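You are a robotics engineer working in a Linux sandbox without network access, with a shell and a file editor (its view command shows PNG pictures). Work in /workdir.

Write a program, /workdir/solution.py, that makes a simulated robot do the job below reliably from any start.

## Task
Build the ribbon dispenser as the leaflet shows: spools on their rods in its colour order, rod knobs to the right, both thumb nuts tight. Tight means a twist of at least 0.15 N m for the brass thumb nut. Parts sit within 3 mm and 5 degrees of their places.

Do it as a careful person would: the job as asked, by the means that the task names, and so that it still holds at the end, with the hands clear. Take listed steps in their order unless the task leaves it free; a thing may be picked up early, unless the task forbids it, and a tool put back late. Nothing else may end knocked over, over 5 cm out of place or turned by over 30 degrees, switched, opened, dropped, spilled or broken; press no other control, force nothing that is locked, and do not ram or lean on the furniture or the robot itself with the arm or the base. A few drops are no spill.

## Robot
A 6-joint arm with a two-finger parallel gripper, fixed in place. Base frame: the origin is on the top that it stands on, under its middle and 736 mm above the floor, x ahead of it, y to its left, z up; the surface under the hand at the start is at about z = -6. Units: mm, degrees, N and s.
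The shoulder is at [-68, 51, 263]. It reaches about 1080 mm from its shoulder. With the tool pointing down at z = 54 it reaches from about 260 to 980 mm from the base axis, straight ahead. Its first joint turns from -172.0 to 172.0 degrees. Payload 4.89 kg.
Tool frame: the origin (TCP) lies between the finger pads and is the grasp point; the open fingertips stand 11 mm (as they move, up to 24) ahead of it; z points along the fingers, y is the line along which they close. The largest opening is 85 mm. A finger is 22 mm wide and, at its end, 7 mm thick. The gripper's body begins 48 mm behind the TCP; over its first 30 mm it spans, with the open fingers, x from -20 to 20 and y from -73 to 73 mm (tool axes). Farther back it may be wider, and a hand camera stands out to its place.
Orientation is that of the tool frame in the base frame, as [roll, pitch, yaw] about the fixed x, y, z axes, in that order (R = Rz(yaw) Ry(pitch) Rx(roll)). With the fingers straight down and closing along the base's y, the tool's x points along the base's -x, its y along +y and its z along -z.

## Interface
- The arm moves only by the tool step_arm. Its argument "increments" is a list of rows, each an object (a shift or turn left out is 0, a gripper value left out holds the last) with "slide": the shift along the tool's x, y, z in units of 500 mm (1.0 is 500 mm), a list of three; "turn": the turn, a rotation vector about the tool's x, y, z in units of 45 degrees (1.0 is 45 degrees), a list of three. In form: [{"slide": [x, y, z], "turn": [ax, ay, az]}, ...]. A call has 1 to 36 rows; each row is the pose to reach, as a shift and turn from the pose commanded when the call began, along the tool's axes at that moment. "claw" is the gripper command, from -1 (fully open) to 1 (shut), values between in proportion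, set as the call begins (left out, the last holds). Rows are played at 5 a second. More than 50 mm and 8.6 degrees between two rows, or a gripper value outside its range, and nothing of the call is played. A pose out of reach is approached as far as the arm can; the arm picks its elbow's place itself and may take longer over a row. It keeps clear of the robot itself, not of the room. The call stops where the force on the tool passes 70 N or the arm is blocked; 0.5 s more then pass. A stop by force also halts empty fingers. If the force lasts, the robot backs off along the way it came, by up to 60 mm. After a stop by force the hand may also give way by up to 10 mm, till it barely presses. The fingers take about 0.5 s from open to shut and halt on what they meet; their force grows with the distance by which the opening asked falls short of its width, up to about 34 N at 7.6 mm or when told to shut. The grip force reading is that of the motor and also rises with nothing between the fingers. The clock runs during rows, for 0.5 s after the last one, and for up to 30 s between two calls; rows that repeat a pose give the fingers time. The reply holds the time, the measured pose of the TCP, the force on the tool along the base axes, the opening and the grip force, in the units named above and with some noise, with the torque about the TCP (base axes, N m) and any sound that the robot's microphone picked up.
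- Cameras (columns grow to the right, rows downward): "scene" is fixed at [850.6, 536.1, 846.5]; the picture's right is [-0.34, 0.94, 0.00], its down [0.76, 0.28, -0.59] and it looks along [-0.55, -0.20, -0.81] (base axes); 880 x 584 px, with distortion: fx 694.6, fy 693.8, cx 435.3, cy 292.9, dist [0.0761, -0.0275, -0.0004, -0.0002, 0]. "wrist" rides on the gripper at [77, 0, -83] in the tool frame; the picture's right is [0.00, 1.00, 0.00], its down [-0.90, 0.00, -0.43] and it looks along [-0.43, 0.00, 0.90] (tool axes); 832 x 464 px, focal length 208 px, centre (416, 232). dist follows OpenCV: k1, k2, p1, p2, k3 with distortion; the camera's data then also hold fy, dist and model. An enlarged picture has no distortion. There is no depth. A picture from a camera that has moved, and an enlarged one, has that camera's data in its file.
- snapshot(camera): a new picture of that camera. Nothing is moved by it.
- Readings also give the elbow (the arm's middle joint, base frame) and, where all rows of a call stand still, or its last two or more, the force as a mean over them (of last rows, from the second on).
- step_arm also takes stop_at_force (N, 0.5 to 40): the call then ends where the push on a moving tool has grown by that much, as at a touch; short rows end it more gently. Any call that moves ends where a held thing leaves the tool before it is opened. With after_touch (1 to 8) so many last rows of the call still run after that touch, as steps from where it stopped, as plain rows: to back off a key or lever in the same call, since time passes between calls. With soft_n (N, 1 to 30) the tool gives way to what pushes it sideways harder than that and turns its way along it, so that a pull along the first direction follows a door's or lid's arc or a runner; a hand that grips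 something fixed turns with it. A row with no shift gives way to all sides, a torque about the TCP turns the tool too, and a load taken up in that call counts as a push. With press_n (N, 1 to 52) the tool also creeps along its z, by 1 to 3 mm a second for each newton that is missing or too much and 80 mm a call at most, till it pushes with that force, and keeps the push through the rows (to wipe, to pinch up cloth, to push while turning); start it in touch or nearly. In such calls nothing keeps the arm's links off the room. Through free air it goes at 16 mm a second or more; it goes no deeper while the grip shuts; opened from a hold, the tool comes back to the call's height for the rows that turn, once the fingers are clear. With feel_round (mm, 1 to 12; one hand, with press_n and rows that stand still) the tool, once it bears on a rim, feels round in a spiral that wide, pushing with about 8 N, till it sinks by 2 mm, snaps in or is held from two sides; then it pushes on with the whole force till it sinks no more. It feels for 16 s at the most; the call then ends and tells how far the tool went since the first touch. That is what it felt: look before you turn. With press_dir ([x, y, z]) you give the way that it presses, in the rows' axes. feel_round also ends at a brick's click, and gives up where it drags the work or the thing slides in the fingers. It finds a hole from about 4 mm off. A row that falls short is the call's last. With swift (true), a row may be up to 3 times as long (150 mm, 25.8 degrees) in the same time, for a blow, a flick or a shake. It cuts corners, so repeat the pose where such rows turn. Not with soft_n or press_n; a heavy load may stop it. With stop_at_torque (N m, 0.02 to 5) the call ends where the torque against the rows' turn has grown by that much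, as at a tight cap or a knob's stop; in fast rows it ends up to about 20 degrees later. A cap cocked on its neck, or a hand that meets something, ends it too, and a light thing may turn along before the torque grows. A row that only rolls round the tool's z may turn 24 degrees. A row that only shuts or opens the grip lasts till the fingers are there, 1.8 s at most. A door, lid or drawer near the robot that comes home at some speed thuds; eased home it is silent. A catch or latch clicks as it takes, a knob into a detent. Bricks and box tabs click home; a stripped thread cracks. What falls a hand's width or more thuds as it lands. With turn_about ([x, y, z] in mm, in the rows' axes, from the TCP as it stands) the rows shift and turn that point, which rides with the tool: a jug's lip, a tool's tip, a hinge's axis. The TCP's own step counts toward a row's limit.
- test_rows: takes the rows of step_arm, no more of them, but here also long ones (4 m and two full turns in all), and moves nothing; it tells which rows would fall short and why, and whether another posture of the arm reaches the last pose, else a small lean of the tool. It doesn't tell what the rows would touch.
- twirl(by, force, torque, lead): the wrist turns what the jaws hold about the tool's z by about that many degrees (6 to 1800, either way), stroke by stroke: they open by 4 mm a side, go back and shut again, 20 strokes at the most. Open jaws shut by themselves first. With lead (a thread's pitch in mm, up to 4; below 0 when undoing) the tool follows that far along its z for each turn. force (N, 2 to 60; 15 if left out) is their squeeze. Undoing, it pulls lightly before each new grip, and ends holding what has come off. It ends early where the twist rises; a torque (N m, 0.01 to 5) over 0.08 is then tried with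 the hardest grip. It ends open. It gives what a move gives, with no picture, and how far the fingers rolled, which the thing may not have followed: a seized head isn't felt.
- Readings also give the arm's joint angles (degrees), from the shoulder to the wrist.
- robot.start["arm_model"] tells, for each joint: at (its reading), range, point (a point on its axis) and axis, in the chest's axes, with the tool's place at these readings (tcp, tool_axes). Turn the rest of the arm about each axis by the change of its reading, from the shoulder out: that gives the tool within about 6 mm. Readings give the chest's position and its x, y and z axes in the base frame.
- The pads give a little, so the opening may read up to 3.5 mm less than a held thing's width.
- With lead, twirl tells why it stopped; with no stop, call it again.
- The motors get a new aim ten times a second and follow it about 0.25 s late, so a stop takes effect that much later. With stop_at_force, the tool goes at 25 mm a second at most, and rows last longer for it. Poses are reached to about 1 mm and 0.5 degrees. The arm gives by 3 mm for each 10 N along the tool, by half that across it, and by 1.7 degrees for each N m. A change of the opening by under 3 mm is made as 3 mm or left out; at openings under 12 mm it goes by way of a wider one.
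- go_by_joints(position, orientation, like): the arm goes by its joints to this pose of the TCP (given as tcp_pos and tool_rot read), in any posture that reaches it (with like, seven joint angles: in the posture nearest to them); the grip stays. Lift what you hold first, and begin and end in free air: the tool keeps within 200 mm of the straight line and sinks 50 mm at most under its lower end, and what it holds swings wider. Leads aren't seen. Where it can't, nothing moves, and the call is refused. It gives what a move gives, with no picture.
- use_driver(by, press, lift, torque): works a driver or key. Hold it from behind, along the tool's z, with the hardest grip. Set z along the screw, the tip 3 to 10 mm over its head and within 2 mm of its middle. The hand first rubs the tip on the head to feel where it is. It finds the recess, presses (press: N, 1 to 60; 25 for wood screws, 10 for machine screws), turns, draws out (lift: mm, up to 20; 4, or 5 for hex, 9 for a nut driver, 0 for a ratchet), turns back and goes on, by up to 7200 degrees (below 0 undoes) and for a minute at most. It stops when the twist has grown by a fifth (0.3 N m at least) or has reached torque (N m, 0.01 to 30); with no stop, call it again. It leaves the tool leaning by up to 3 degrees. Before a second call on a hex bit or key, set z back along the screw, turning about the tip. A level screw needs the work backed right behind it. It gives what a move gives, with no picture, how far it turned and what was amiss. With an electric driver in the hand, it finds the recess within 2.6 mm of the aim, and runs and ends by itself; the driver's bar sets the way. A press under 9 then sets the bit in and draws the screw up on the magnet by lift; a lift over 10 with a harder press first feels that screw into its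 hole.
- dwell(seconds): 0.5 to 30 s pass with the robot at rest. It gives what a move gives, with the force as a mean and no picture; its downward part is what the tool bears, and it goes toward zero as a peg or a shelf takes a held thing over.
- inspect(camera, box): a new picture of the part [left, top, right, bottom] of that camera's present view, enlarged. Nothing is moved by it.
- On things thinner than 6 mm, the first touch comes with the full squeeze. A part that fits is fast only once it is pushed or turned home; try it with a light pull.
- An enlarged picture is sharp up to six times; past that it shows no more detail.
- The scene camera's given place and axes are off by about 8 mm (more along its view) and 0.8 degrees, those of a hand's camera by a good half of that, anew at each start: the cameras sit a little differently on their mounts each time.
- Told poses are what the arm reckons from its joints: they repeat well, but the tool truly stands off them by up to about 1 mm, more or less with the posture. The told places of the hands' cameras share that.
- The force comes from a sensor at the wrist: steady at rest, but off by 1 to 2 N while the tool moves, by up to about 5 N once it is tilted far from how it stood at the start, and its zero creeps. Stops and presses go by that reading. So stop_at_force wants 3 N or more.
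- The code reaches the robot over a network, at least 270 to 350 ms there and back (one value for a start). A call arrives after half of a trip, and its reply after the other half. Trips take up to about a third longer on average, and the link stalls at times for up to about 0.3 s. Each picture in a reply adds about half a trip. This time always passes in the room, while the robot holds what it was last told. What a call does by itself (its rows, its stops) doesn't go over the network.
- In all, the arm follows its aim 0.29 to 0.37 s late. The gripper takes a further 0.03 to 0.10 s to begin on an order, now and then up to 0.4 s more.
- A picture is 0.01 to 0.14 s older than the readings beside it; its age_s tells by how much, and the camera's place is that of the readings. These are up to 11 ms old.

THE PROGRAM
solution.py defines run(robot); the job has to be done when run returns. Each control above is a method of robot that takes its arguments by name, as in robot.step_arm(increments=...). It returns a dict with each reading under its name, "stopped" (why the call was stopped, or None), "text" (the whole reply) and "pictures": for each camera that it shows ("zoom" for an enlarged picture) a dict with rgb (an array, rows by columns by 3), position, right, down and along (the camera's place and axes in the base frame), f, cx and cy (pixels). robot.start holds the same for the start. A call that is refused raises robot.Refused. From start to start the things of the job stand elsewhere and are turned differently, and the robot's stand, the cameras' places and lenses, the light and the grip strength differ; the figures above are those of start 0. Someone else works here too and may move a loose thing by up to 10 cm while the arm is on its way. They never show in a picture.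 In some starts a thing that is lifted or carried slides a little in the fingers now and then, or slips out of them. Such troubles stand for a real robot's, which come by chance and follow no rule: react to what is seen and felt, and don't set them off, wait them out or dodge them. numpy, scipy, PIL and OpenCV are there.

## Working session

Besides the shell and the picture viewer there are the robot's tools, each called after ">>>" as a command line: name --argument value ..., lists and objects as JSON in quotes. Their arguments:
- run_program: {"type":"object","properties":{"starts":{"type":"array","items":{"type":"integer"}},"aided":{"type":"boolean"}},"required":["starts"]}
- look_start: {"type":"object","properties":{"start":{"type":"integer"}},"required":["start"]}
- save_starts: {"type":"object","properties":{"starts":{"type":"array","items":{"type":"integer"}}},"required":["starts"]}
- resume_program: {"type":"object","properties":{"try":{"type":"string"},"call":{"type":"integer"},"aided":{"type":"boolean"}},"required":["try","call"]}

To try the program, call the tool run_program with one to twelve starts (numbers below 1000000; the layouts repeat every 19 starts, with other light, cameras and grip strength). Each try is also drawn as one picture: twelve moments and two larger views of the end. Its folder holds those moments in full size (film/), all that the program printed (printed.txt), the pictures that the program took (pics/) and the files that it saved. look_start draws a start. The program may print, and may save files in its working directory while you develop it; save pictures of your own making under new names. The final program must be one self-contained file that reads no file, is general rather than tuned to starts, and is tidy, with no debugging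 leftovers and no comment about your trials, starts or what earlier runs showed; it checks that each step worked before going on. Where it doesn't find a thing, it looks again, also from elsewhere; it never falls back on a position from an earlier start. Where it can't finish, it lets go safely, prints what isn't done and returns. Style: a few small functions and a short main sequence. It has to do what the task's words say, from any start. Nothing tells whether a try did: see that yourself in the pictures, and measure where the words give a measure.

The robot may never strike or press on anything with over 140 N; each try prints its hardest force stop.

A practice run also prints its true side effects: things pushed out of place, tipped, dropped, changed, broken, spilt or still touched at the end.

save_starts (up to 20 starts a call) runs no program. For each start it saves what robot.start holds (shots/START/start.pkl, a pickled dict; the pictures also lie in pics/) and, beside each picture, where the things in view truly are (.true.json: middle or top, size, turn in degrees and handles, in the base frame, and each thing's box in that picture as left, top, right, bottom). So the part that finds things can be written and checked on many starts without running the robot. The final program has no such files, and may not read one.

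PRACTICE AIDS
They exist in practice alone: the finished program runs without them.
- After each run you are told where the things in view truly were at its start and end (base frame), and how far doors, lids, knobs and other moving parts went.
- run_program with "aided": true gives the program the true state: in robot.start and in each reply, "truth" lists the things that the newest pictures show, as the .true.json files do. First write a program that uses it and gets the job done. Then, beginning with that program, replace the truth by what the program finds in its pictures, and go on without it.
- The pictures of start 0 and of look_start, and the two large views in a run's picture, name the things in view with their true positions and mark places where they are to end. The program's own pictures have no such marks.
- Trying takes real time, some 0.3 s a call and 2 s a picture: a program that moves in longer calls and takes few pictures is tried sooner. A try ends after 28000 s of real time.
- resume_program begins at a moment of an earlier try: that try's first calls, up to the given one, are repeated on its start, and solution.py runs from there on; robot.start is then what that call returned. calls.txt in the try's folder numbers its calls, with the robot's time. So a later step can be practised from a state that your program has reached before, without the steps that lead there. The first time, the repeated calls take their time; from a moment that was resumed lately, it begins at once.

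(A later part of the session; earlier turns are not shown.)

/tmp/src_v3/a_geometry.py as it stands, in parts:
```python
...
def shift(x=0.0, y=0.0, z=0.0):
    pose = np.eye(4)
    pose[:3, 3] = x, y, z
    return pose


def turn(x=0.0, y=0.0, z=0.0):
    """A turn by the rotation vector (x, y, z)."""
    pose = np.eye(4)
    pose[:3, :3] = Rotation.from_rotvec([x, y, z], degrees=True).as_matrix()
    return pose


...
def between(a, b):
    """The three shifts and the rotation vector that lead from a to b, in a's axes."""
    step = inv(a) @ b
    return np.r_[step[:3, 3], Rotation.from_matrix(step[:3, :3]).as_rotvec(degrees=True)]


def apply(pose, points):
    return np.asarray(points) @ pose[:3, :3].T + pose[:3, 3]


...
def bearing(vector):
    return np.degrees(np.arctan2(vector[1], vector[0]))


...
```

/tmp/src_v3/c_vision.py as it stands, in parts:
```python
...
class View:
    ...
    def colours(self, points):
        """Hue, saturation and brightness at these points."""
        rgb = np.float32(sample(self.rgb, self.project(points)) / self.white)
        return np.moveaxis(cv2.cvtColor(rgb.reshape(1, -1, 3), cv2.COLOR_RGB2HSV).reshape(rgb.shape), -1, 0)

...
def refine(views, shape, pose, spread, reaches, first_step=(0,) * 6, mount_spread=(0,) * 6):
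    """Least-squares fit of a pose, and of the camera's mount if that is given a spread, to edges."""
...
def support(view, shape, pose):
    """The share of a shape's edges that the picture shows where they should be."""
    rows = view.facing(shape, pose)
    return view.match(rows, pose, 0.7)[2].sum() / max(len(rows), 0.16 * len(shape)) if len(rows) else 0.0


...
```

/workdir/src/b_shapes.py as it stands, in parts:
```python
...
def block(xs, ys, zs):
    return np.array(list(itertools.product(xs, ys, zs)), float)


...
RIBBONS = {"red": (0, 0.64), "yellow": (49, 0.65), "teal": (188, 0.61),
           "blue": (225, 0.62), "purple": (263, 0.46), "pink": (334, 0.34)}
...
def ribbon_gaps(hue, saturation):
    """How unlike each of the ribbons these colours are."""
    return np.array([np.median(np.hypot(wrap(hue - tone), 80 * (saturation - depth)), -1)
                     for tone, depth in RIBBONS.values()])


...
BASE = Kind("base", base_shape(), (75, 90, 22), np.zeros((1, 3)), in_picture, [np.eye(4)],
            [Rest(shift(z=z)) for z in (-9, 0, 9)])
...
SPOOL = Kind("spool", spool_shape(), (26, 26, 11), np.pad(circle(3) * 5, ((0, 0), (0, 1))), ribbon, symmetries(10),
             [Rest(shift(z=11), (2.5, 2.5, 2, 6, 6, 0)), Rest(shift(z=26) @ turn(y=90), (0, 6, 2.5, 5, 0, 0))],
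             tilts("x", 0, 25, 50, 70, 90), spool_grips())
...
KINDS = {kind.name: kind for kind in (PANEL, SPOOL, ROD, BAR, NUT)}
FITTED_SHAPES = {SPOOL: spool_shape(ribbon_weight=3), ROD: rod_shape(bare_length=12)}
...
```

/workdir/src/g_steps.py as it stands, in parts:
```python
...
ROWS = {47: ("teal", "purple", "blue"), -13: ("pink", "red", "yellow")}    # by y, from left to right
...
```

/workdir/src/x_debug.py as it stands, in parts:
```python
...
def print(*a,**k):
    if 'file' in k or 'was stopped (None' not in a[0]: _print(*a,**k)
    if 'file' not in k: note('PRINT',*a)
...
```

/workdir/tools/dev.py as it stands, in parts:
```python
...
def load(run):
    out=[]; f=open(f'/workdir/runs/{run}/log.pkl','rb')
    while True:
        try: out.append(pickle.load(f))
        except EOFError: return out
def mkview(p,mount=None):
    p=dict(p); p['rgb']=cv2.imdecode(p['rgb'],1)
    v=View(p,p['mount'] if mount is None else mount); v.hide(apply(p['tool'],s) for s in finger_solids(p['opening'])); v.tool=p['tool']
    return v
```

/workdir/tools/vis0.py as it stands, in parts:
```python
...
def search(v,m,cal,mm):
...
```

```bash
cd /workdir && grep -h "look_at_base<fit_spool" runs/043_*/debug.txt | awk '{print $4}' | sort -n | tr '\n' ' '; echo; grep -h "look_at_base<fit_spool" runs/046_*/debug.txt | awk '{print $4}' | sort -n | tr '\n' ' '; echo; cat > /tmp/cal2.py <<'E'
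exec(open('/workdir/tools/dev.py').read())
for r in ['046_start3012','043_start1007','043_start1108','043_start1027','046_start3013']:
    L=load(r); P=[p for p in L if 'rgb' in p]
    st=[p for p in L if 'state' in p][1]
    fs=[f for f in L if 'fit' in f and f['who'].startswith('look_at_base<fit_spool')]
    for extra in ([],[6],[fs[0]['fit']]):
        views=[mkview(P[n],st['mount']) for n in [0,1,2,3,4]+extra]
        if extra and extra[0]>6: views[-1].screens=fs[0]['screens']
        pose=refine(views,BASE.shape,st['board'],(5,5,5,0,0,2),(4,2,1,0.7),mount_spread=(5,5,5,1,1,1))
        print(r,extra,between(st['board'],pose),between(views[0].told,views[0].pose),np.round([support(v,BASE.shape,pose) for v in views],2))
E
python3 /tmp/cal2.py
```

```text
0.70 0.70 0.74 0.75 0.75 0.75 0.76 0.80 0.81 0.81 0.81 0.81 0.81 0.81 0.81 0.81 0.82 0.83 0.83 0.83 0.83 0.83 0.83 0.83 0.84 0.85 0.86 0.87 0.87 0.87 0.87 0.87 0.88 0.88 0.89 0.89 0.89 0.89 0.89 0.91 0.91 0.91 0.91 0.92 0.92 0.92 0.92 0.93 
0.64 0.67 0.69 0.71 0.72 0.73 0.74 0.74 0.75 0.78 0.79 0.79 0.79 0.80 0.80 0.82 0.83 0.85 0.85 0.85 0.86 0.86 0.86 0.86 0.87 0.87 0.87 0.87 0.88 0.88 0.89 0.91 0.91 0.92 
046_start3012 [] [-0.   -0.    0.03  0.    0.   -0.02] [ 1.34  1.73  9.11 -0.13 -0.85  1.45] [0.93 0.97 0.96 0.87 0.96]
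046_start3012 [6] [0.12 0.04 0.11 0.   0.   0.81] [ 2.2   2.85  9.18  0.16 -0.9   0.51] [0.9  0.95 0.95 0.87 0.95 0.91]
046_start3012 [28] [0.02 0.01 0.04 0.   0.   0.17] [ 1.96  1.58  9.06 -0.17 -0.97  1.22] [0.93 0.96 0.96 0.86 0.97 0.63]
043_start1007 [] [ 0.   -0.   -0.01  0.    0.    0.  ] [ 1.56  1.07  0.5  -0.4   0.13 -0.26] [0.94 0.97 0.94 0.88 0.96]
043_start1007 [6] [ 0.01 -0.02  0.01  0.    0.    0.05] [ 1.08  1.39  0.53 -0.33  0.25 -0.3 ] [0.94 0.97 0.94 0.89 0.95 0.88]
043_start1007 [28] [0.   0.03 0.03 0.   0.   0.07] [ 1.89  1.    0.6  -0.4   0.06 -0.36] [0.94 0.95 0.94 0.86 0.95 0.88]
043_start1108 [] [-0.   -0.   -0.    0.    0.   -0.01] [-1.45  2.89 -1.97 -0.25 -0.62  0.36] [0.9  0.96 0.95 0.84 0.95]
043_start1108 [6] [ 0.03  0.04 -0.01  0.    0.    0.25] [-1.07  3.01 -1.94 -0.22 -0.66  0.06] [0.89 0.96 0.95 0.88 0.94 0.89]
043_start1108 [28] [ 0.03  0.05 -0.04  0.    0.    0.25] [-1.22  2.31 -2.02 -0.38 -0.62  0.08] [0.89 0.96 0.96 0.88 0.94 0.83]
043_start1027 [] [-0.   -0.01  0.01  0.    0.    0.01] [ 4.98  1.19  3.86  0.24  0.08 -0.19] [0.84 0.99 0.86 0.91 0.91]
043_start1027 [6] [-0.03  0.    0.09  0.    0.   -0.1 ] [ 4.49  1.27  3.68  0.25  0.18 -0.07] [0.83 0.99 0.87 0.89 0.9  0.92]
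043_start1027 [27] [-0.02  0.02  0.04  0.    0.   -0.05] [ 5.86  1.74  3.99  0.37 -0.14 -0.17] [0.79 0.97 0.85 0.91 0.96 0.81]
046_start3013 [] [-0.   -0.    0.    0.    0.   -0.01] [-1.76 -1.23 -8.08  0.   -0.01  0.33] [0.88 0.97 0.96 0.85 0.97]
046_start3013 [6] [ 0.01  0.   -0.01  0.    0.    0.06] [-1.86 -1.31 -8.04 -0.01  0.03  0.28] [0.87 0.97 0.96 0.84 0.96 0.93]
046_start3013 [29] [-0.01  0.03  0.02  0.    0.    0.08] [-1.63 -1.57 -8.09 -0.07 -0.02  0.23] [0.87 0.97 0.96 0.84 0.97 0.88]
```

```bash
cd /workdir && grep -A24 "PRINT.*spool: a move" runs/046_start3014/debug.txt | cut -c1-170; grep -c STOP runs/043_*/debug.txt; grep -h "move_exactly.*STOP" runs/04[3-6]_*/debug.txt | cut -c1-140
```

```text
PRINT yellow spool: a move was stopped (stopped in row 11: the force on the tool changed by as much as was asked; the commanded pose now lies on the row's line, as far al
    #320 t658 grip<release [ 141.3 -164.3   32.9] F [-0.3  2.3  0.4] Tz 0.13 op 76.4 
    #321 t661 release<let_go [ 172.4 -193.2   75.5] F [-0.2  2.8 -0.3] Tz 0.16 op 76.4 
STEP fit_spool yellow -13 8 call 321
    #323 t665 travel<views_of [ 224.8 -181.2  241.2] F [-1.   1.2 -0.7] Tz 0.02 op 85.3 
  SURVEY v85 yellow[ 188 -160] nut[  58 -172] rod[197  52]
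    #326 t671 travel<views_of [ 233.1 -169.9  163.7] F [-1.1  0.8  0.2] Tz -0.01 op 85.3 
    #329 t675 travel<views_of [ 283.4 -180.7  136.3] F [-0.4  2.1  0.3] Tz 0.12 op 85.3 
    #332 t681 travel<views_of [ 167.4 -253.4  112.3] F [-0.2  0.5  0. ] Tz -0.04 op 85.3 
  EXAMINE v86 yellow [ 187. -160.   11.] h17 [0. 0. 1.] true
  PICK yellow grip 1 [ 192.  -164.1   25.6] [184.7  -3.7  44.8   0. ]
    #336 t710 travel<hover_over [ 192.2 -164.5   81. ] F [-0.1  2.5  0.2] Tz 0.14 op 68.4 
  FIT v89 hover_over<pick 1.00 [ 187.3 -159.7   11.8] d [ 0.2 -0.2  0.6  0.1  0.1  0. ] 
    #338 t712 pick<pick [ 192.  -165.2   75.9] F [0.  2.2 0.6] Tz 0.16 op 68.4 
    #339 t716 move_exactly<pick [ 192.2 -164.3   26.3] F [-0.   2.4  0. ] Tz 0.17 op 68.4 
    #340 t717 grip<pick [ 191.8 -164.3   26.6] F [-0.3  2.1  0.5] Tz 0.13 op 52.0 
  FIT v90 pick<pick 0.97 [ 186.9 -159.3   11.8] d [ 0.6 -0.2  0.   0.1  0.1 -0. ] 
    #343 t724 carry<put_down [ 125.2 -150.3   53.7] F [-2.7 -1.2 -1.7] Tz 0.12 op 52.0 
  FIT v91 look_at_held<carry 1.00 [ 140.  -150.1   47.3] d [ 0. -0.  0. -0. -0. -0.] 
  FIT v91 look_at_held<carry 1.00 [ 140.2 -150.1   47.1] d [-0.1 -0.   0.3 -0.   0.   0. ] 
    #345 t726 move_exactly<guide [ 125.2 -150.3   53.7] F [-2.4 -1.4 -1.7] Tz 0.13 op 52.0 
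    #346 t729 lower<insert [ 125.  -149.9   33.6] F [-1.9 -0.9  0. ] Tz 0.09 op 52.0 STOP
    #347 t731 grip<release [ 125.  -149.8   33.5] F [-2.2 -1.  -0.7] Tz 0.09 op 66.8 
    #348 t734 release<put_down [  82.6 -149.4   75.8] F [-1.9 -1.2 -1.6] Tz 0.12 op 66.8 
  PICK yellow grip 0 [ 140.  -150.    40.5] [227.3   0.    0.    0. ]
runs/043_start1007/debug.txt:19
runs/043_start1027/debug.txt:20
runs/043_start1048/debug.txt:21
runs/043_start1068/debug.txt:21
runs/043_start1088/debug.txt:21
runs/043_start1108/debug.txt:20
runs/043_start1129/debug.txt:20
runs/043_start1149/debug.txt:22
    #104 t224 move_exactly<guide [-25.4  47.6  61.7] F [0.9 0.2 1. ] Tz 0.02 op 51.5 STOP
    #365 t743 move_exactly<guide [-17.8 -72.1  69.7] F [-1.1 -0.7  0.5] Tz -0.06 op 51.2 STOP
    #405 t836 move_exactly<guide [-18.2 -71.9  69. ] F [-1.  -1.   0.6] Tz -0.07 op 51.5 STOP
    #440 t923 move_exactly<guide [-17.7 -71.9  68.9] F [-1.8 -1.2  1.5] Tz -0.07 op 51.5 STOP
    #475 t1011 move_exactly<guide [-16.9 -71.7  69.1] F [-1.8 -1.5  0.3] Tz -0.04 op 52.0 STOP
    #511 t1100 move_exactly<guide [-18.2 -71.6  68.8] F [-1.1 -1.1  0.5] Tz -0.06 op 52.0 STOP
    #549 t1191 move_exactly<guide [-17.7 -70.7  70. ] F [-0.5 -2.6  1.8] Tz -0.06 op 52.0 STOP
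    #584 t1280 move_exactly<guide [-17.9 -71.6  68.9] F [-0.7 -1.9  0.3] Tz -0.05 op 52.0 STOP
    #623 t1373 move_exactly<guide [-17.8 -71.2  69.4] F [-0.5 -1.6  0.1] Tz -0.07 op 52.0 STOP
    #658 t1458 move_exactly<guide [-18.2 -70.9  69.4] F [-0.7 -2.  -0.3] Tz -0.05 op 52.0 STOP
    #693 t1546 move_exactly<guide [-17.5 -70.7  70.1] F [-1.1 -3.1  1. ] Tz -0.04 op 52.0 STOP
    #182 t388 move_exactly<guide [ 26.1 -71.7  69.2] F [-0.8  0.2 -0.3] Tz 0.0 op 52.1 STOP
    #319 t656 move_exactly<pick [ 141.3 -164.3   32.8] F [-0.2  2.4  0.5] Tz 0.14 op 68.4 STOP
```

```bash
cd /workdir && cat src/b_shapes.py
```

```text
# ---------------------------------------------------------------- shapes
# A shape is a table of points on edges: place, direction, the normals of the two faces that meet
# there and, for the outline of a round shaft, its signed radius.

def edge(a, b, face=(0, 0, 1), other=(0, 0, 1), radius=0.0):
    a, b = np.array(a, float), np.array(b, float)
    count = max(1, round(norm(b - a) / 4))
    return np.array([np.r_[a + (b - a) * (i + 0.5) / count, unit(b - a), face, other, radius]
                     for i in range(count)])


def outline(corners, z, up=1, sides=False):
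    """A closed line, counter-clockwise, on a face that looks up or down."""
    rows = []
    for a, b in zip(corners, np.roll(corners, -1, 0)):
        other = unit(np.array([b[1] - a[1], a[0] - b[0], 0])) if sides else (0, 0, up)
        rows.append(edge((*a, z), (*b, z), (0, 0, up), other))
    return np.vstack(rows)


def prism(corners, low, high):
    return np.vstack([outline(corners, high, 1, True), outline(corners, low, -1, True)])


def circle(radius, x=0.0, y=0.0):
    angles = np.linspace(0, 2 * np.pi, 8 + 4 * int(radius / 3), endpoint=False)
    return np.c_[np.cos(angles), np.sin(angles)] * radius / np.cos(angles[1] / 2) + (x, y)


def rectangle(length, width, x=0.0, y=0.0):
    return np.array([(-1, -1), (1, -1), (1, 1), (-1, 1)]) * (length / 2, width / 2) + (x, y)


def moved(shape, pose):
    turned = (shape[:, 3:12].reshape(-1, 3) @ pose[:3, :3].T).reshape(-1, 9)
    return np.c_[apply(pose, shape[:, :3]), turned, shape[:, 12]]


def block(xs, ys, zs):
    return np.array(list(itertools.product(xs, ys, zs)), float)


def distances(points, pose, half):
    """How far points lie outside a solid: a box, or a cylinder where two of its half sizes are equal."""
    local = abs(apply(inv(pose), points))
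    pair = [axis for axis in range(3) if half.count(half[axis]) == 2]
    if pair:
        local[..., pair] = norm(local[..., pair], axis=-1, keepdims=True)
    return (local - half).max(-1)


def body_points(half):
    """Points all through a solid."""
    points = block(*(np.linspace(-size, size, 2 * int(size / 8) + 3) for size in half))
    return points[distances(points, np.eye(4), half) < 2]


def base_shape():
    slots = [outline(rectangle(9.3, 81.7, x, 17), 21.2) for x in (-40.5, 40.5)]
    collars = [outline(circle(7, x, -70), 30) for x in (-50, 50)]
    return np.vstack([outline(rectangle(149.7, 180), 21.2), *slots, *collars])


def panel_shape():
    half = [(58, 14), (58, 49), (48, 59), (38.5, 59), (35.5, 56), (35.5, 40), (24.5, 40), (24.5, 56), (21.5, 59)]
    profile = np.array(half + [(-x, z) for x, z in half[::-1]]) - (0, 29.5)
    ridges = [edge((x, -4, z), (x, 4, z)) for x, z in profile if z > 15]
    faces = moved(prism(profile, -4, 4), turn(x=90))
    return np.vstack([faces[(faces[:, 2] > 0) | (abs(faces[:, 0]) > 40)], *ridges * 3])


def spool_shape(ribbon_weight=1):
    """The ribbon's borders can be weighted: they alone tell apart spools that touch."""
    rings = [outline(circle(r), 11.5 * up, up) for r in (23.7, 11, 6.3) for up in (1, -1)]
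    borders = [outline(circle(26), z, 0, True) for z in (-9.4, 9.4)]
    return np.vstack([prism(circle(26), -11, 11), *rings, *borders * ribbon_weight])


def rod_shape(bare_length=98):
    both = (0, 0, 1), (0, 0, -1)
    shaft = [edge((-42, 0, 0), (bare_length - 42, 0, 0), *both, radius) for radius in (5, -5)]
    knob = [edge((-64, 0, 0), (-48, 0, 0), *both, radius) for radius in (8.3, -8.3)]
    ends = np.vstack([prism(circle(8.1), -66.4, -45.9), *[outline(circle(2.3), 67, 1, True)] * 3])
    return np.vstack([*shaft, *knob * 3, moved(ends, turn(y=90))])


def bar_shape():
    edges = prism(rectangle(127.2, 19.3), -4.5, 4.5)
    holes = [outline(circle(4, x), 4.5 * up, up) for x in (-50, 50) for up in (1, -1)]
    return np.vstack([edges, *[edges[abs(edges[:, 4]) > 0.5], *holes] * 2])


def nut_shape():
    holes = [outline(circle(3.05), 7.5 * up, up) for up in (1, -1)]
    return np.vstack([prism(circle(12.4), -7.5, 7.5), *holes * 2])


# ---------------------------------------------------------------- the hand

def pointing(heading, lean=0.0):
    """Fingers down, camera towards heading; a positive lean tips the hand away from the camera's side."""
    return turn(z=heading) @ turn(x=180) @ turn(y=lean)


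def fingertip(opening):
    """How far the fingertips stand ahead of the TCP."""
    return np.sqrt(57.15 ** 2 - (opening / 2 - 6) ** 2) - 33


def finger_solids(opening):
    """The corners of the pads, fingers and links, in the tool frame."""
    half, tip = opening / 2, fingertip(opening)
    pad = block((-11, 11), (half - 0.8, half + 7.5), (tip - 38, tip))
    finger = block((-8, 8), (half, half + 14), (tip - 48, tip - 9))
    links = np.vstack([block((-19.5, 19.5), (half, half + 31), (tip - 56, tip - 38)),
                       block((-19.5, 19.5), (6, 45 + half * 0.65), (-85,))])
    return [solid * (1, side, 1) for solid in (pad, finger, links) for side in (1, -1)]


def hand_points(opening):
    """Points all over the fingers, the hand's body, its camera and the wrist, in the tool frame."""
    rest = [block((-38, 38), (-38, 38), (-78, -125)), block((-55, -33), (-18, 18), (-85, -122)),
            block((64, 98), (-12, 12), (-85, -118)), block((-50, 50), (-50, 50), (-125, -200, -290))]
    return np.vstack([np.linspace(a, b, 5) for solid in finger_solids(opening) + rest
                      for a, b in itertools.combinations(solid, 2)])


# ---------------------------------------------------------------- the kit
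# Colour tests take hue, saturation and brightness at a kind's spots, for one pose or many.

RIBBONS = {"red": (0, 0.64), "yellow": (49, 0.65), "teal": (188, 0.61),
           "blue": (225, 0.62), "purple": (263, 0.46), "pink": (334, 0.34)}


def in_picture(hue, saturation, brightness):
    return brightness.min(-1) > 0


def ribbon_gaps(hue, saturation):
    """How unlike each of the ribbons these colours are."""
    return np.array([np.median(np.hypot(wrap(hue - tone), 80 * (saturation - depth)), -1)
                     for tone, depth in RIBBONS.values()])


def ribbon(hue, saturation, brightness):
    return ribbon_gaps(hue, saturation).min(0) < 20


def green(hue, saturation, brightness):
    return ((abs(hue - 160) < 32) & (saturation > 0.12) & (saturation < 0.5)).mean(-1) > 0.8


def steel(hue, saturation, brightness):
    return (saturation < np.where(hue < 180, 0.2, 0.42)).mean(-1) > 0.7


def steel_with_knob(hue, saturation, brightness):
    knob, shaft = brightness[..., :6], brightness[..., 12:]
    dark = np.sort(knob)[..., 4] < np.minimum(0.48 * brightness.max(-1), 0.6 * shaft.max(-1))
    return dark & in_picture(hue, saturation, brightness) & steel(hue, saturation, brightness)


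# A way of lying: its pose over the board, and how far a first guess at it may be off, in the part's axes.
Rest = namedtuple("Rest", "pose play", defaults=[(4, 2.5, 0, 0, 0, 2)])
# A way of holding: the tool's pose, the width held, the opening on the way there and the pose in which
# it puts the part down. A grip with which the part cannot be fitted names the one to take then.
Grip = namedtuple("Grip", "tool width opening put_down then", defaults=[None])
Part = namedtuple("Part", "name kind pose play", defaults=[(1.5, 1.5, 1.5, 1, 1, 1)])


@dataclass(eq=False)
class Kind:
    """What is known of one kind of part, in a frame at its middle."""
    name: str
    shape: np.ndarray
    half: tuple                 # half its size
    spots: np.ndarray           # where its colours are read
    looks: object               # the test of those colours
    twins: list                 # the turns that leave it as it is
    rests: list                 # how it is laid out
    tilts: tuple = ()           # at which to look for it once it has fallen
    grips: tuple = ()
    support: float = 0.55       # the share of its edges that a picture has to show
    rack: tuple = ()            # the blocks on which it is laid out: their x and half size


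def upright(width, depth):
    """A grip from above, with the fingertips this far under the part's middle."""
    return shift(z=fingertip(width) - depth) @ pointing(0)


def slanted(width, depth):
    """A grip that lets the hand give the part a quarter turn, with the pads' corners this far under its middle."""
    return shift(z=-depth) @ pointing(0, 45) @ shift(11, 0, -fingertip(width))


def symmetries(step, flips=(0, 180)):
    return [turn(z=angle) @ turn(x=flip) for angle in range(0, 360, step) for flip in flips]


def tilts(axis, *angles):
    return [turn(**{axis: angle}) for angle in angles]


def slid(grip, *places):
    """A grip, shifted to other places along the part, for when its own is in the way."""
    return [grip._replace(tool=shift(x) @ grip.tool, then=grip.then or grip) for x in places]


def panel_grips():
    top = Grip(shift(z=29.5) @ pointing(0), 8, 30, shift(z=29.5))
    corner = top._replace(tool=shift(-22, 0, 18) @ pointing(0, 45))
    raising = Grip(turn(x=-90) @ slanted(59, 2.3), 59, 76, shift(z=58) @ turn(y=90) @ turn(x=90), then=corner)
    flat = Grip(turn(x=-90) @ upright(59, 2.3), 59, 72, shift(z=4) @ turn(x=90), then=raising)
    mirrored = raising._replace(tool=turn(x=180) @ raising.tool)
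    askew = [Grip(turn(x=-tilt) @ upright(57, rise), 57, 67, shift(z=rise + 3) @ turn(x=tilt), then=raising)
             for tilt, rise in ((76, 8), (104, 8), (62, 15), (118, 15))]
    return top, corner, raising, mirrored, flat, *askew, *slid(top, -48), *slid(corner, -34), *slid(flat, -30, 30)


def spool_grips():
    rim = Grip(turn(y=-90) @ upright(52, 6), 52, 72, shift(z=26) @ turn(y=90))
    raising = Grip(slanted(52, 8), 52, 68, rim.put_down, then=rim)
    flat = Grip(upright(52, 4), 52, 62, shift(z=11), then=raising)
    faces = Grip(turn(y=-90) @ turn(z=90) @ upright(22, 0), 22, 34, rim.put_down, then=rim)
    return rim, raising, faces, flat


def rod_grips():
    deep = Grip(shift(-56) @ pointing(0, 20) @ shift(-3, 0, 8 - fingertip(17)), 17, 32, shift(z=7) @ turn(y=1.8))
    shallow = deep._replace(tool=deep.tool @ shift(2, 0, -5), opening=28)
    shaft = Grip(upright(10, 4), 10, 24, deep.put_down, then=shallow)
    steep = deep._replace(tool=shift(-54) @ upright(17, 3), opening=28)
    return deep, shallow, steep, shaft, *slid(shaft, -28, 35)


def bar_grips():
    flat = Grip(upright(20, 3), 20, 34, shift(z=4.5))
    tipping = Grip(turn(x=-90) @ upright(9, -1), 9, 24, shift(z=10.5) @ turn(x=50), then=flat)
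    return flat, *slid(flat, -28, -55), tipping, *slid(tipping, -35, 35)


def nut_grips():
    top = Grip(upright(26, 1.5), 26, 42, shift(z=7.5))
    return top, Grip(shift(-5) @ slanted(26, 5), 26, 40, top.put_down, then=top)


BASE = Kind("base", base_shape(), (75, 90, 22), np.zeros((1, 3)), in_picture, [np.eye(4)],
            [Rest(shift(z=z)) for z in (-9, 0, 9)])
PANEL = Kind("panel", panel_shape(), (58, 4, 29.5), block((-45, -15, 0, 15, 45), (0,), (20,)), green,
             symmetries(180, (0,)), [Rest(shift(z=31.5))], tilts("x", 0, 30, 55, 75, 90, 110, 130),
             panel_grips(), support=0.42, rack=[(0, (55, 22, 16))])
SPOOL = Kind("spool", spool_shape(), (26, 26, 11), np.pad(circle(3) * 5, ((0, 0), (0, 1))), ribbon, symmetries(10),
             [Rest(shift(z=11), (2.5, 2.5, 2, 6, 6, 0)), Rest(shift(z=26) @ turn(y=90), (0, 6, 2.5, 5, 0, 0))],
             tilts("x", 0, 25, 50, 70, 90), spool_grips())
ROD = Kind("rod", rod_shape(), (67, 8.5, 8.5),
           np.vstack([block((-62, -56, -50), (-4, 4), (2,)), block((-75, -60, -45), (-16, 16), (0,)),
                      block(range(-35, 60, 12), (0,), (2,))]), steel_with_knob,
           tilts("x", 0, -25, 25), [Rest(shift(z=17))], tilts("y", 0, 12, -12, -25), rod_grips(),
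           support=0.5, rack=[(x, (4, 22, 17)) for x in (-31, 39)])
BAR = Kind("bar", bar_shape(), (64, 10, 4.5), block((-36, -12, 12, 36), (-4, 4), (0,)), steel, symmetries(180),
           [Rest(shift(z=16.5))], tilts("x", 0, 35, 65, 90), bar_grips(),
           support=0.6, rack=[(x, (4, 22, 12)) for x in (-35, 35)])
NUT = Kind("nut", nut_shape(), (13, 13, 7.5), np.zeros((1, 3)), in_picture, symmetries(10),
           [Rest(shift(z=7.5))], tilts("x", 0, 40, 90), nut_grips())
KINDS = {kind.name: kind for kind in (PANEL, SPOOL, ROD, BAR, NUT)}
FITTED_SHAPES = {SPOOL: spool_shape(ribbon_weight=3), ROD: rod_shape(bare_length=12)}


def fallen_rests(kind):
    """How a part may lie once it has fallen: on the board, or on top of something."""
    points = body_points(kind.half)
    return [Rest(shift(z=floor - apply(tilt, points)[:, 2].min()) @ tilt, (4, 4, 4, 7, 7, 7))
            for tilt in kind.tilts for floor in (0, 14, 28, 48)]


def squared(kind, pose):
    """A round part's pose, turned about its axis till its y is level; an axis all but upright or level is made so."""
    if kind is ROD:
        return pose @ turn(x=-np.degrees(np.arctan2(pose[2, 1], pose[2, 2])))
    if kind not in (SPOOL, NUT):
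        return pose
    tilt = np.degrees(np.arctan2(norm(pose[:2, 2]), pose[2, 2]))
    square = 90 * round(tilt / 90)
    level_y = turn(z=bearing(pose[:, 2])) @ turn(y=square if abs(tilt - square) < 5 else tilt)
    return shift(*pose[:3, 3]) @ level_y
```

```bash
cd /workdir && cat > /tmp/sl.py <<'E'
import glob,re,numpy as np
for f in sorted(glob.glob('/workdir/runs/0[34]*/debug.txt')):
    step=''
    for l in open(f):
        if l.startswith('STEP'): step=l.split('call')[0].strip()
        m=re.search(r'FIT v(\d+) look_at_held\S* ([\d.]+) \[.*?\] d \[(.*?)\]',l)
        if m:
            d=np.array(m[3].split(),float)
            if np.linalg.norm(d[:3])>2.2 or abs(d[4])>4: print(f.split('/')[-2],step,m[1],m[2],d)
E
python3 /tmp/sl.py; cat > /tmp/sh.py <<'E'
exec(open('/workdir/tools/dev.py').read())
n=len(FITTED_SHAPES[SPOOL])
import re
for r in sorted(glob.glob('/workdir/runs/04[3456]_*')):
    r=os.path.basename(r); L=load(r)
    vs={f['fit'] for f in L if 'fit' in f and f['who'].startswith('misfit') and len(f['shape']) in (n,len(SPOOL.shape))}
    out={}
    for l in open(f'/workdir/runs/{r}/debug.txt'):
        m=re.search(r'FIT v(\d+) misfit<(\S*) ([\d.]+)',l)
        if m and int(m[1]) in vs: out.setdefault(m[2],[]).append(float(m[3]))
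    print(r,{k:sorted(v)[:4] for k,v in out.items()})
E
python3 /tmp/sh.py
```

```text
031_start0 STEP fit_spool red -13 7 99 0.13 [-4.1 -0.1 -4.4 -0.  -0.8  0. ]
032_start1 STEP fit_bar 10 104 0.86 [-1.1  0.1  2.8 -0.  -1.6  0. ]
032_start3 STEP fit_nut 12 113 0.77 [ 0.3  0.1  3.2  0.  -0.2  0. ]
033_start0 STEP fit_panel 40.5 0 19 0.89 [-0.1  0.5  6.   0.  -1.3 -0. ]
033_start0 STEP fit_spool purple 47 3 51 1.00 [ 0.2  0.2 -2.2  0.  -0.2 -0. ]
033_start0 STEP fit_rod 47 5 83 0.65 [-1.2  0.2  1.8  0.  -4.2 -0. ]
033_start10 STEP fit_spool yellow -13 8 119 1.00 [ 1.1  0.2  7.   0.  -2.7  0. ]
033_start6 STEP fit_rod 47 5 89 0.75 [-4.5  0.2  0.2 -0.   1.8 -0. ]
034_start11 STEP fit_rod 47 5 133 0.94 [ 0.8  0.3 -2.7  0.   4.6  0. ]
034_start11 STEP fit_spool blue 47 4 147 0.76 [-3.7 -0.2  3.7 -0.   0.7  0. ]
034_start11 STEP fit_spool blue 47 4 175 0.86 [-1.9  0.1  1.3  0.  -1.3  0. ]
034_start2 STEP fit_rod 47 5 136 0.75 [ 0.3 -0.1 -1.9  0.   5.4  0. ]
034_start2 STEP fit_rod 47 5 198 0.88 [ 2.  -0.3 -3.4  0.   4.4 -0. ]
035_start11 STEP fit_nut 12 152 0.38 [ 7.  -0.   3.8  0.   4.7 -0. ]
037_start4 STEP fit_panel -40.5 1 43 0.90 [-1.6  0.1 -3.9  0.   1.4 -0. ]
038_start13 STEP fit_rod -13 9 126 0.69 [ -1.2  -0.1   4.9  -0.  -13.5  -0. ]
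038_start17 STEP fit_rod 47 5 86 0.76 [-2.1 -0.1  1.9 -0.  -1.4  0. ]
038_start5 STEP fit_rod 47 5 78 0.74 [ 1.  -0.2 -3.  -0.   1.1 -0. ]
038_start5 STEP fit_nut 12 176 0.51 [ 8.2 -0.   5.9  0.   2.7  0. ]
039_start110 STEP fit_rod 47 5 50 0.87 [ 3.5 -0.1  3.3 -0.  -1.8  0. ]
039_start110 STEP fit_rod -13 9 87 0.87 [-1.2  0.3  2.   0.  -5.4 -0. ]
039_start132 STEP fit_spool blue 47 4 41 0.99 [-4.1  0.2  5.  -0.  -0.2 -0. ]
039_start321 STEP fit_spool teal 47 2 30 0.98 [-0.6  0.2  3.3  0.   0.3  0. ]
039_start321 STEP fit_nut 12 120 0.88 [-1.1  0.   2.4  0.  -3.  -0. ]
043_start1027 STEP fit_spool red -13 7 83 0.98 [-1.6  0.4  2.   0.   1.2  0. ]
043_start1027 STEP fit_rod -13 9 98 0.77 [-2.   0.5  2.1 -0.  -2.5 -0. ]
043_start1048 STEP fit_bar 10 100 0.96 [ 0.   0.2  2.3 -0.  -0.1 -0. ]
043_start1068 STEP fit_spool blue 47 4 41 0.96 [ 4.1  0.2  3.3  0.  -5.5  0. ]
043_start1068 STEP fit_spool pink -13 6 68 0.94 [-2.1 -0.1  3.   0.   1.3  0. ]
043_start1068 STEP fit_rod -13 9 93 0.74 [-0.3  0.   1.8  0.  -7.6 -0. ]
043_start1088 STEP fit_nut 11 113 0.94 [-1.6 -0.1  2.2  0.  -2.4  0. ]
044_start2005 STEP fit_spool teal 47 2 49 0.98 [-1.6  0.1  1.6 -0.   0.9  0. ]
044_start2005 STEP fit_spool purple 47 3 58 0.94 [-2.7  0.2  3.6  0.   1.5 -0. ]
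044_start2005 STEP fit_spool red -13 7 116 0.98 [-1.5 -0.2  1.6  0.   0.7  0. ]
045_start2025 STEP fit_nut 12 179 0.37 [10.2  0.1  6.   0.   5.3 -0. ]
046_start3000 STEP fit_spool teal 47 2 27 0.98 [-7.  -0.2 -4.5  0.  22.   0. ]
046_start3000 STEP fit_spool purple 47 3 48 0.99 [ 0.1 -0.2 -5.9 -0.  -1.2 -0. ]
046_start3012 STEP fit_spool red -13 7 88 0.99 [-3.9  0.6 -2.5  0.  -0.1  0. ]
046_start3013 STEP fit_rod -13 9 99 0.76 [-0.9  0.4  2.3 -0.  -6.9  0. ]
043_start1007 {'confirm': [0.95, 0.95, 0.98, 0.98], 'centre_row': [0.85, 0.86, 0.88, 0.89], 'inspect_work': [0.75, 0.85, 0.85, 0.9]}
043_start1027 {'confirm': [0.96, 0.97, 0.97, 0.98], 'centre_row': [0.81, 0.82, 0.86, 0.86], 'inspect_work': [0.68, 0.84, 0.85, 0.87]}
043_start1048 {'confirm': [0.98, 0.99, 0.99, 1.0], 'centre_row': [0.84, 0.86, 0.88, 0.89], 'inspect_work': [0.75, 0.85, 0.87, 0.9]}
043_start1068 {'confirm': [0.99, 0.99, 1.0, 1.0], 'centre_row': [0.79, 0.81, 0.84, 0.86], 'inspect_work': [0.67, 0.86, 0.88, 0.91]}
043_start1088 {'confirm': [0.91, 0.95, 0.97, 0.98], 'centre_row': [0.8, 0.86, 0.88, 0.89], 'inspect_work': [0.72, 0.86, 0.88, 0.88]}
043_start1108 {'confirm': [0.99, 0.99, 0.99, 0.99], 'centre_row': [0.88, 0.88, 0.88, 0.89], 'inspect_work': [0.72, 0.79, 0.85, 0.85]}
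043_start1129 {'confirm': [0.99, 0.99, 0.99, 1.0], 'centre_row': [0.88, 0.88, 0.88, 0.89], 'inspect_work': [0.74, 0.85, 0.85, 0.95]}
043_start1149 {'confirm': [0.95, 0.98, 0.98, 0.99], 'centre_row': [0.84, 0.84, 0.86, 0.88], 'inspect_work': [0.68, 0.85, 0.85, 0.9]}
044_start2005 {'confirm': [0.0, 0.91, 0.91, 0.94], 'centre_row': [0.71, 0.76, 0.88, 0.88], 'inspect_work': [0.69, 0.87, 0.87, 0.89]}
045_start2025 {'confirm': [0.0, 0.0, 0.88, 0.9], 'centre_row': [0.84, 0.86, 0.86, 0.86], 'inspect_work': [0.76, 0.8, 0.86, 0.91]}
045_start2045 {'confirm': [0.94, 0.98, 0.98, 0.99], 'centre_row': [0.88, 0.88, 0.88, 0.89], 'inspect_work': [0.63, 0.65, 0.83, 0.84]}
045_start2065 {'confirm': [0.0, 0.88, 0.9, 0.92], 'centre_row': [0.82, 0.86, 0.89, 0.91], 'inspect_work': [0.76, 0.79, 0.9, 0.95]}
045_start2085 {'confirm': [0.98], 'inspect_work': [0.99]}
046_start3000 {'confirm': [0.98, 1.0, 1.0], 'centre_row': [0.48, 0.49, 0.5, 0.5], 'inspect_work': [0.6, 0.85, 0.91]}
046_start3012 {'confirm': [0.0, 0.8, 0.95, 0.99], 'centre_row': [0.85, 0.88, 0.88, 0.9], 'inspect_work': [0.71, 0.78, 0.8, 0.85]}
046_start3013 {'confirm': [0.97, 0.99, 1.0, 1.0], 'centre_row': [0.79, 0.84, 0.85, 0.88], 'inspect_work': [0.66, 0.85, 0.88, 0.88]}
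046_start3014 {'confirm': [0.88, 0.98, 0.98, 0.99], 'centre_row': [0.86, 0.88, 0.88, 0.89], 'inspect_work': [0.73, 0.81, 0.86, 0.94]}
```

```bash
cd /workdir && cat > /tmp/col.py <<'E'
exec(open('/workdir/tools/dev.py').read())
n=len(FITTED_SHAPES[SPOOL]); names=list(RIBBONS)
SP=block((-4,0,4),(-14,-7,0,7,14),(22,))
tot=0; rows=[]
for r in sorted(glob.glob('/workdir/runs/04[3456]_*'))+sorted(glob.glob('/workdir/runs/039_*')):
    r=os.path.basename(r); L=load(r); P=[p for p in L if 'rgb' in p]
    white=mkview(P[7]).white; B=P[-1]['board']
    for f in L:
        if 'fit' in f and f['who'].startswith('misfit') and len(f['shape']) in (n,len(SPOOL.shape)):
            w=apply(inv(B),f['prior'][:3,3]); y=47 if w[1]>17 else -13
            if abs(w[0])>30 or abs(w[1]-y)>6: continue
            name=ROWS[y][int(round(w[0]/23.5))+1]
            v=mkview(P[f['fit']]); v.white=white
            pts=apply(shift(*f['prior'][:3,3])@turn(z=bearing(B[:,0])),SP)
            h,s,b=v.colours(pts); g=ribbon_gaps(h,s); own=g[names.index(name)]; other=np.delete(g,names.index(name)).min()
            rows.append((own-other,r,f['fit'],f['who'][7:],name,round(own),round(other),round(float(np.median(h))),round(float(np.median(s)),2)))
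rows.sort(reverse=True); print(len(rows))
for x in rows[:30]: print(x[1:])
E
python3 /tmp/col.py
```

```text
517
('046_start3000', 213, 'inspect_work', 'blue', 167, 34, 32, 0.28)
('046_start3000', 191, 'centre_row', 'blue', 162, 44, 28, 0.18)
('046_start3000', 87, 'centre_row', 'blue', 161, 44, 25, 0.14)
('046_start3000', 207, 'centre_row', 'blue', 161, 45, 26, 0.13)
('046_start3000', 71, 'centre_row', 'blue', 161, 45, 23, 0.13)
('046_start3000', 195, 'centre_row', 'blue', 160, 45, 25, 0.14)
('046_start3000', 199, 'centre_row', 'blue', 160, 46, 28, 0.13)
('046_start3000', 83, 'centre_row', 'blue', 159, 45, 21, 0.16)
('046_start3000', 79, 'centre_row', 'blue', 158, 44, 24, 0.14)
('046_start3000', 203, 'centre_row', 'blue', 157, 45, 22, 0.12)
('046_start3000', 75, 'centre_row', 'blue', 156, 44, 23, 0.14)
('046_start3000', 86, 'centre_row', 'teal', 75, 4, 263, 0.51)
('046_start3000', 194, 'centre_row', 'teal', 75, 4, 263, 0.5)
('046_start3000', 74, 'centre_row', 'teal', 75, 4, 263, 0.5)
('046_start3000', 202, 'centre_row', 'teal', 75, 4, 263, 0.51)
('046_start3000', 70, 'centre_row', 'teal', 75, 4, 263, 0.5)
('046_start3000', 82, 'centre_row', 'teal', 75, 4, 263, 0.51)
('046_start3000', 78, 'centre_row', 'teal', 75, 4, 263, 0.5)
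('046_start3000', 206, 'centre_row', 'teal', 75, 4, 262, 0.5)
('046_start3000', 190, 'centre_row', 'teal', 75, 4, 262, 0.51)
('046_start3000', 198, 'centre_row', 'teal', 75, 4, 262, 0.51)
('046_start3000', 211, 'inspect_work', 'teal', 74, 4, 261, 0.49)
('046_start3000', 212, 'inspect_work', 'purple', 41, 2, 224, 0.62)
('046_start3012', 112, 'confirm', 'yellow', 71, 38, 0, 0.0)
('045_start2065', 99, 'confirm', 'yellow', 71, 38, 0, 0.0)
('045_start2025', 142, 'confirm', 'yellow', 71, 38, 0, 0.0)
('045_start2025', 133, 'confirm', 'yellow', 71, 38, 0, 0.0)
('044_start2005', 142, 'confirm', 'yellow', 71, 38, 0, 0.0)
('039_start110', 65, 'confirm', 'pink', 23, 19, 356, 0.43)
('043_start1088', 78, 'confirm', 'red', 19, 17, 344, 0.52)
```

```bash
cd /workdir && sed -i 's/^rows.sort.*/rows=[x for x in rows if x[0]<30]; rows.sort(key=lambda x:-x[5]); print(len(rows))/; s/rows\[:30\]/rows[:8]/' /tmp/col.py && python3 /tmp/col.py; sed 's/v.white=white/v.white=np.ones(3)/' /tmp/col.py > /tmp/col2.py; python3 /tmp/col2.py
```

```text
489
('039_start510', 93, 'centre_row', 'pink', 29, 48, 306, 0.21)
('039_start110', 37, 'confirm', 'purple', 25, 47, 288, 0.43)
('039_start110', 65, 'confirm', 'pink', 23, 19, 356, 0.43)
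('039_start510', 128, 'centre_row', 'pink', 21, 54, 314, 0.24)
('043_start1088', 68, 'confirm', 'pink', 19, 54, 316, 0.26)
('043_start1088', 78, 'confirm', 'red', 19, 17, 344, 0.52)
('046_start3014', 29, 'confirm', 'teal', 19, 56, 169, 0.57)
('039_start110', 125, 'inspect_work', 'purple', 19, 53, 282, 0.45)
489
('039_start110', 37, 'confirm', 'purple', 45, 27, 308, 0.41)
('039_start110', 125, 'inspect_work', 'purple', 39, 33, 302, 0.41)
('039_start110', 65, 'confirm', 'pink', 31, 14, 3, 0.46)
('046_start3012', 159, 'inspect_work', 'purple', 29, 44, 292, 0.45)
('046_start3012', 39, 'confirm', 'purple', 27, 44, 290, 0.45)
('039_start216', 131, 'inspect_work', 'teal', 25, 62, 163, 0.59)
('043_start1149', 144, 'inspect_work', 'teal', 24, 60, 165, 0.61)
('045_start2025', 87, 'centre_row', 'teal', 24, 61, 164, 0.61)
```

```bash
cd /workdir && cat > /tmp/sh.py <<'E'
exec(open('/workdir/tools/dev.py').read())
K={len(FITTED_SHAPES.get(k,k.shape)):k.name for k in KINDS.values()}
import re
out={}
for r in sorted(glob.glob('/workdir/runs/04[3456]_*'))+sorted(glob.glob('/workdir/runs/039_*')):
    r=os.path.basename(r); L=load(r)
    vs={f['fit']:K.get(len(f['shape'])) for f in L if 'fit' in f and f['who'].startswith('misfit')}
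    for l in open(f'/workdir/runs/{r}/debug.txt'):
        m=re.search(r'FIT v(\d+) misfit<(\S*) ([\d.]+)',l)
        if m: out.setdefault((str(vs[int(m[1])]),m[2]),[]).append(float(m[3]))
for k in sorted(out): print(k,len(out[k]),sorted(out[k])[:10])
E
python3 /tmp/sh.py
```

```text
('None', 'centre_row') 33 [0.36, 0.6, 0.66, 0.68, 0.69, 0.69, 0.7, 0.7, 0.7, 0.72]
('None', 'confirm') 12 [0.7, 0.72, 0.72, 0.72, 0.75, 0.75, 0.75, 0.75, 0.75, 0.77]
('None', 'inspect_work') 14 [0.44, 0.48, 0.48, 0.52, 0.59, 0.6, 0.64, 0.66, 0.67, 0.67]
('bar', 'confirm') 21 [0.82, 0.86, 0.87, 0.87, 0.87, 0.87, 0.89, 0.89, 0.89, 0.9]
('bar', 'inspect_work') 21 [0.88, 0.9, 0.93, 0.93, 0.94, 0.94, 0.94, 0.94, 0.95, 0.95]
('nut', 'confirm') 42 [0.7, 0.74, 0.77, 0.77, 0.79, 0.79, 0.79, 0.8, 0.81, 0.81]
('nut', 'inspect_work') 42 [0.61, 0.82, 0.84, 0.84, 0.86, 0.86, 0.86, 0.88, 0.88, 0.88]
('panel', 'confirm') 46 [0.79, 0.79, 0.8, 0.8, 0.8, 0.8, 0.81, 0.81, 0.81, 0.81]
('panel', 'inspect_work') 46 [0.84, 0.85, 0.86, 0.86, 0.87, 0.87, 0.88, 0.89, 0.9, 0.9]
('rod', 'centre_row') 87 [0.7, 0.72, 0.75, 0.76, 0.76, 0.76, 0.76, 0.77, 0.78, 0.8]
('rod', 'confirm') 31 [0.76, 0.79, 0.81, 0.81, 0.81, 0.81, 0.81, 0.83, 0.83, 0.83]
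('rod', 'inspect_work') 31 [0.44, 0.49, 0.53, 0.59, 0.62, 0.63, 0.64, 0.64, 0.64, 0.68]
('spool', 'centre_row') 240 [0.48, 0.49, 0.5, 0.5, 0.5, 0.52, 0.53, 0.53, 0.54, 0.61]
('spool', 'confirm') 144 [0.0, 0.0, 0.0, 0.0, 0.0, 0.8, 0.88, 0.88, 0.88, 0.9]
('spool', 'inspect_work') 133 [0.6, 0.63, 0.65, 0.66, 0.67, 0.68, 0.68, 0.69, 0.71, 0.71]
```

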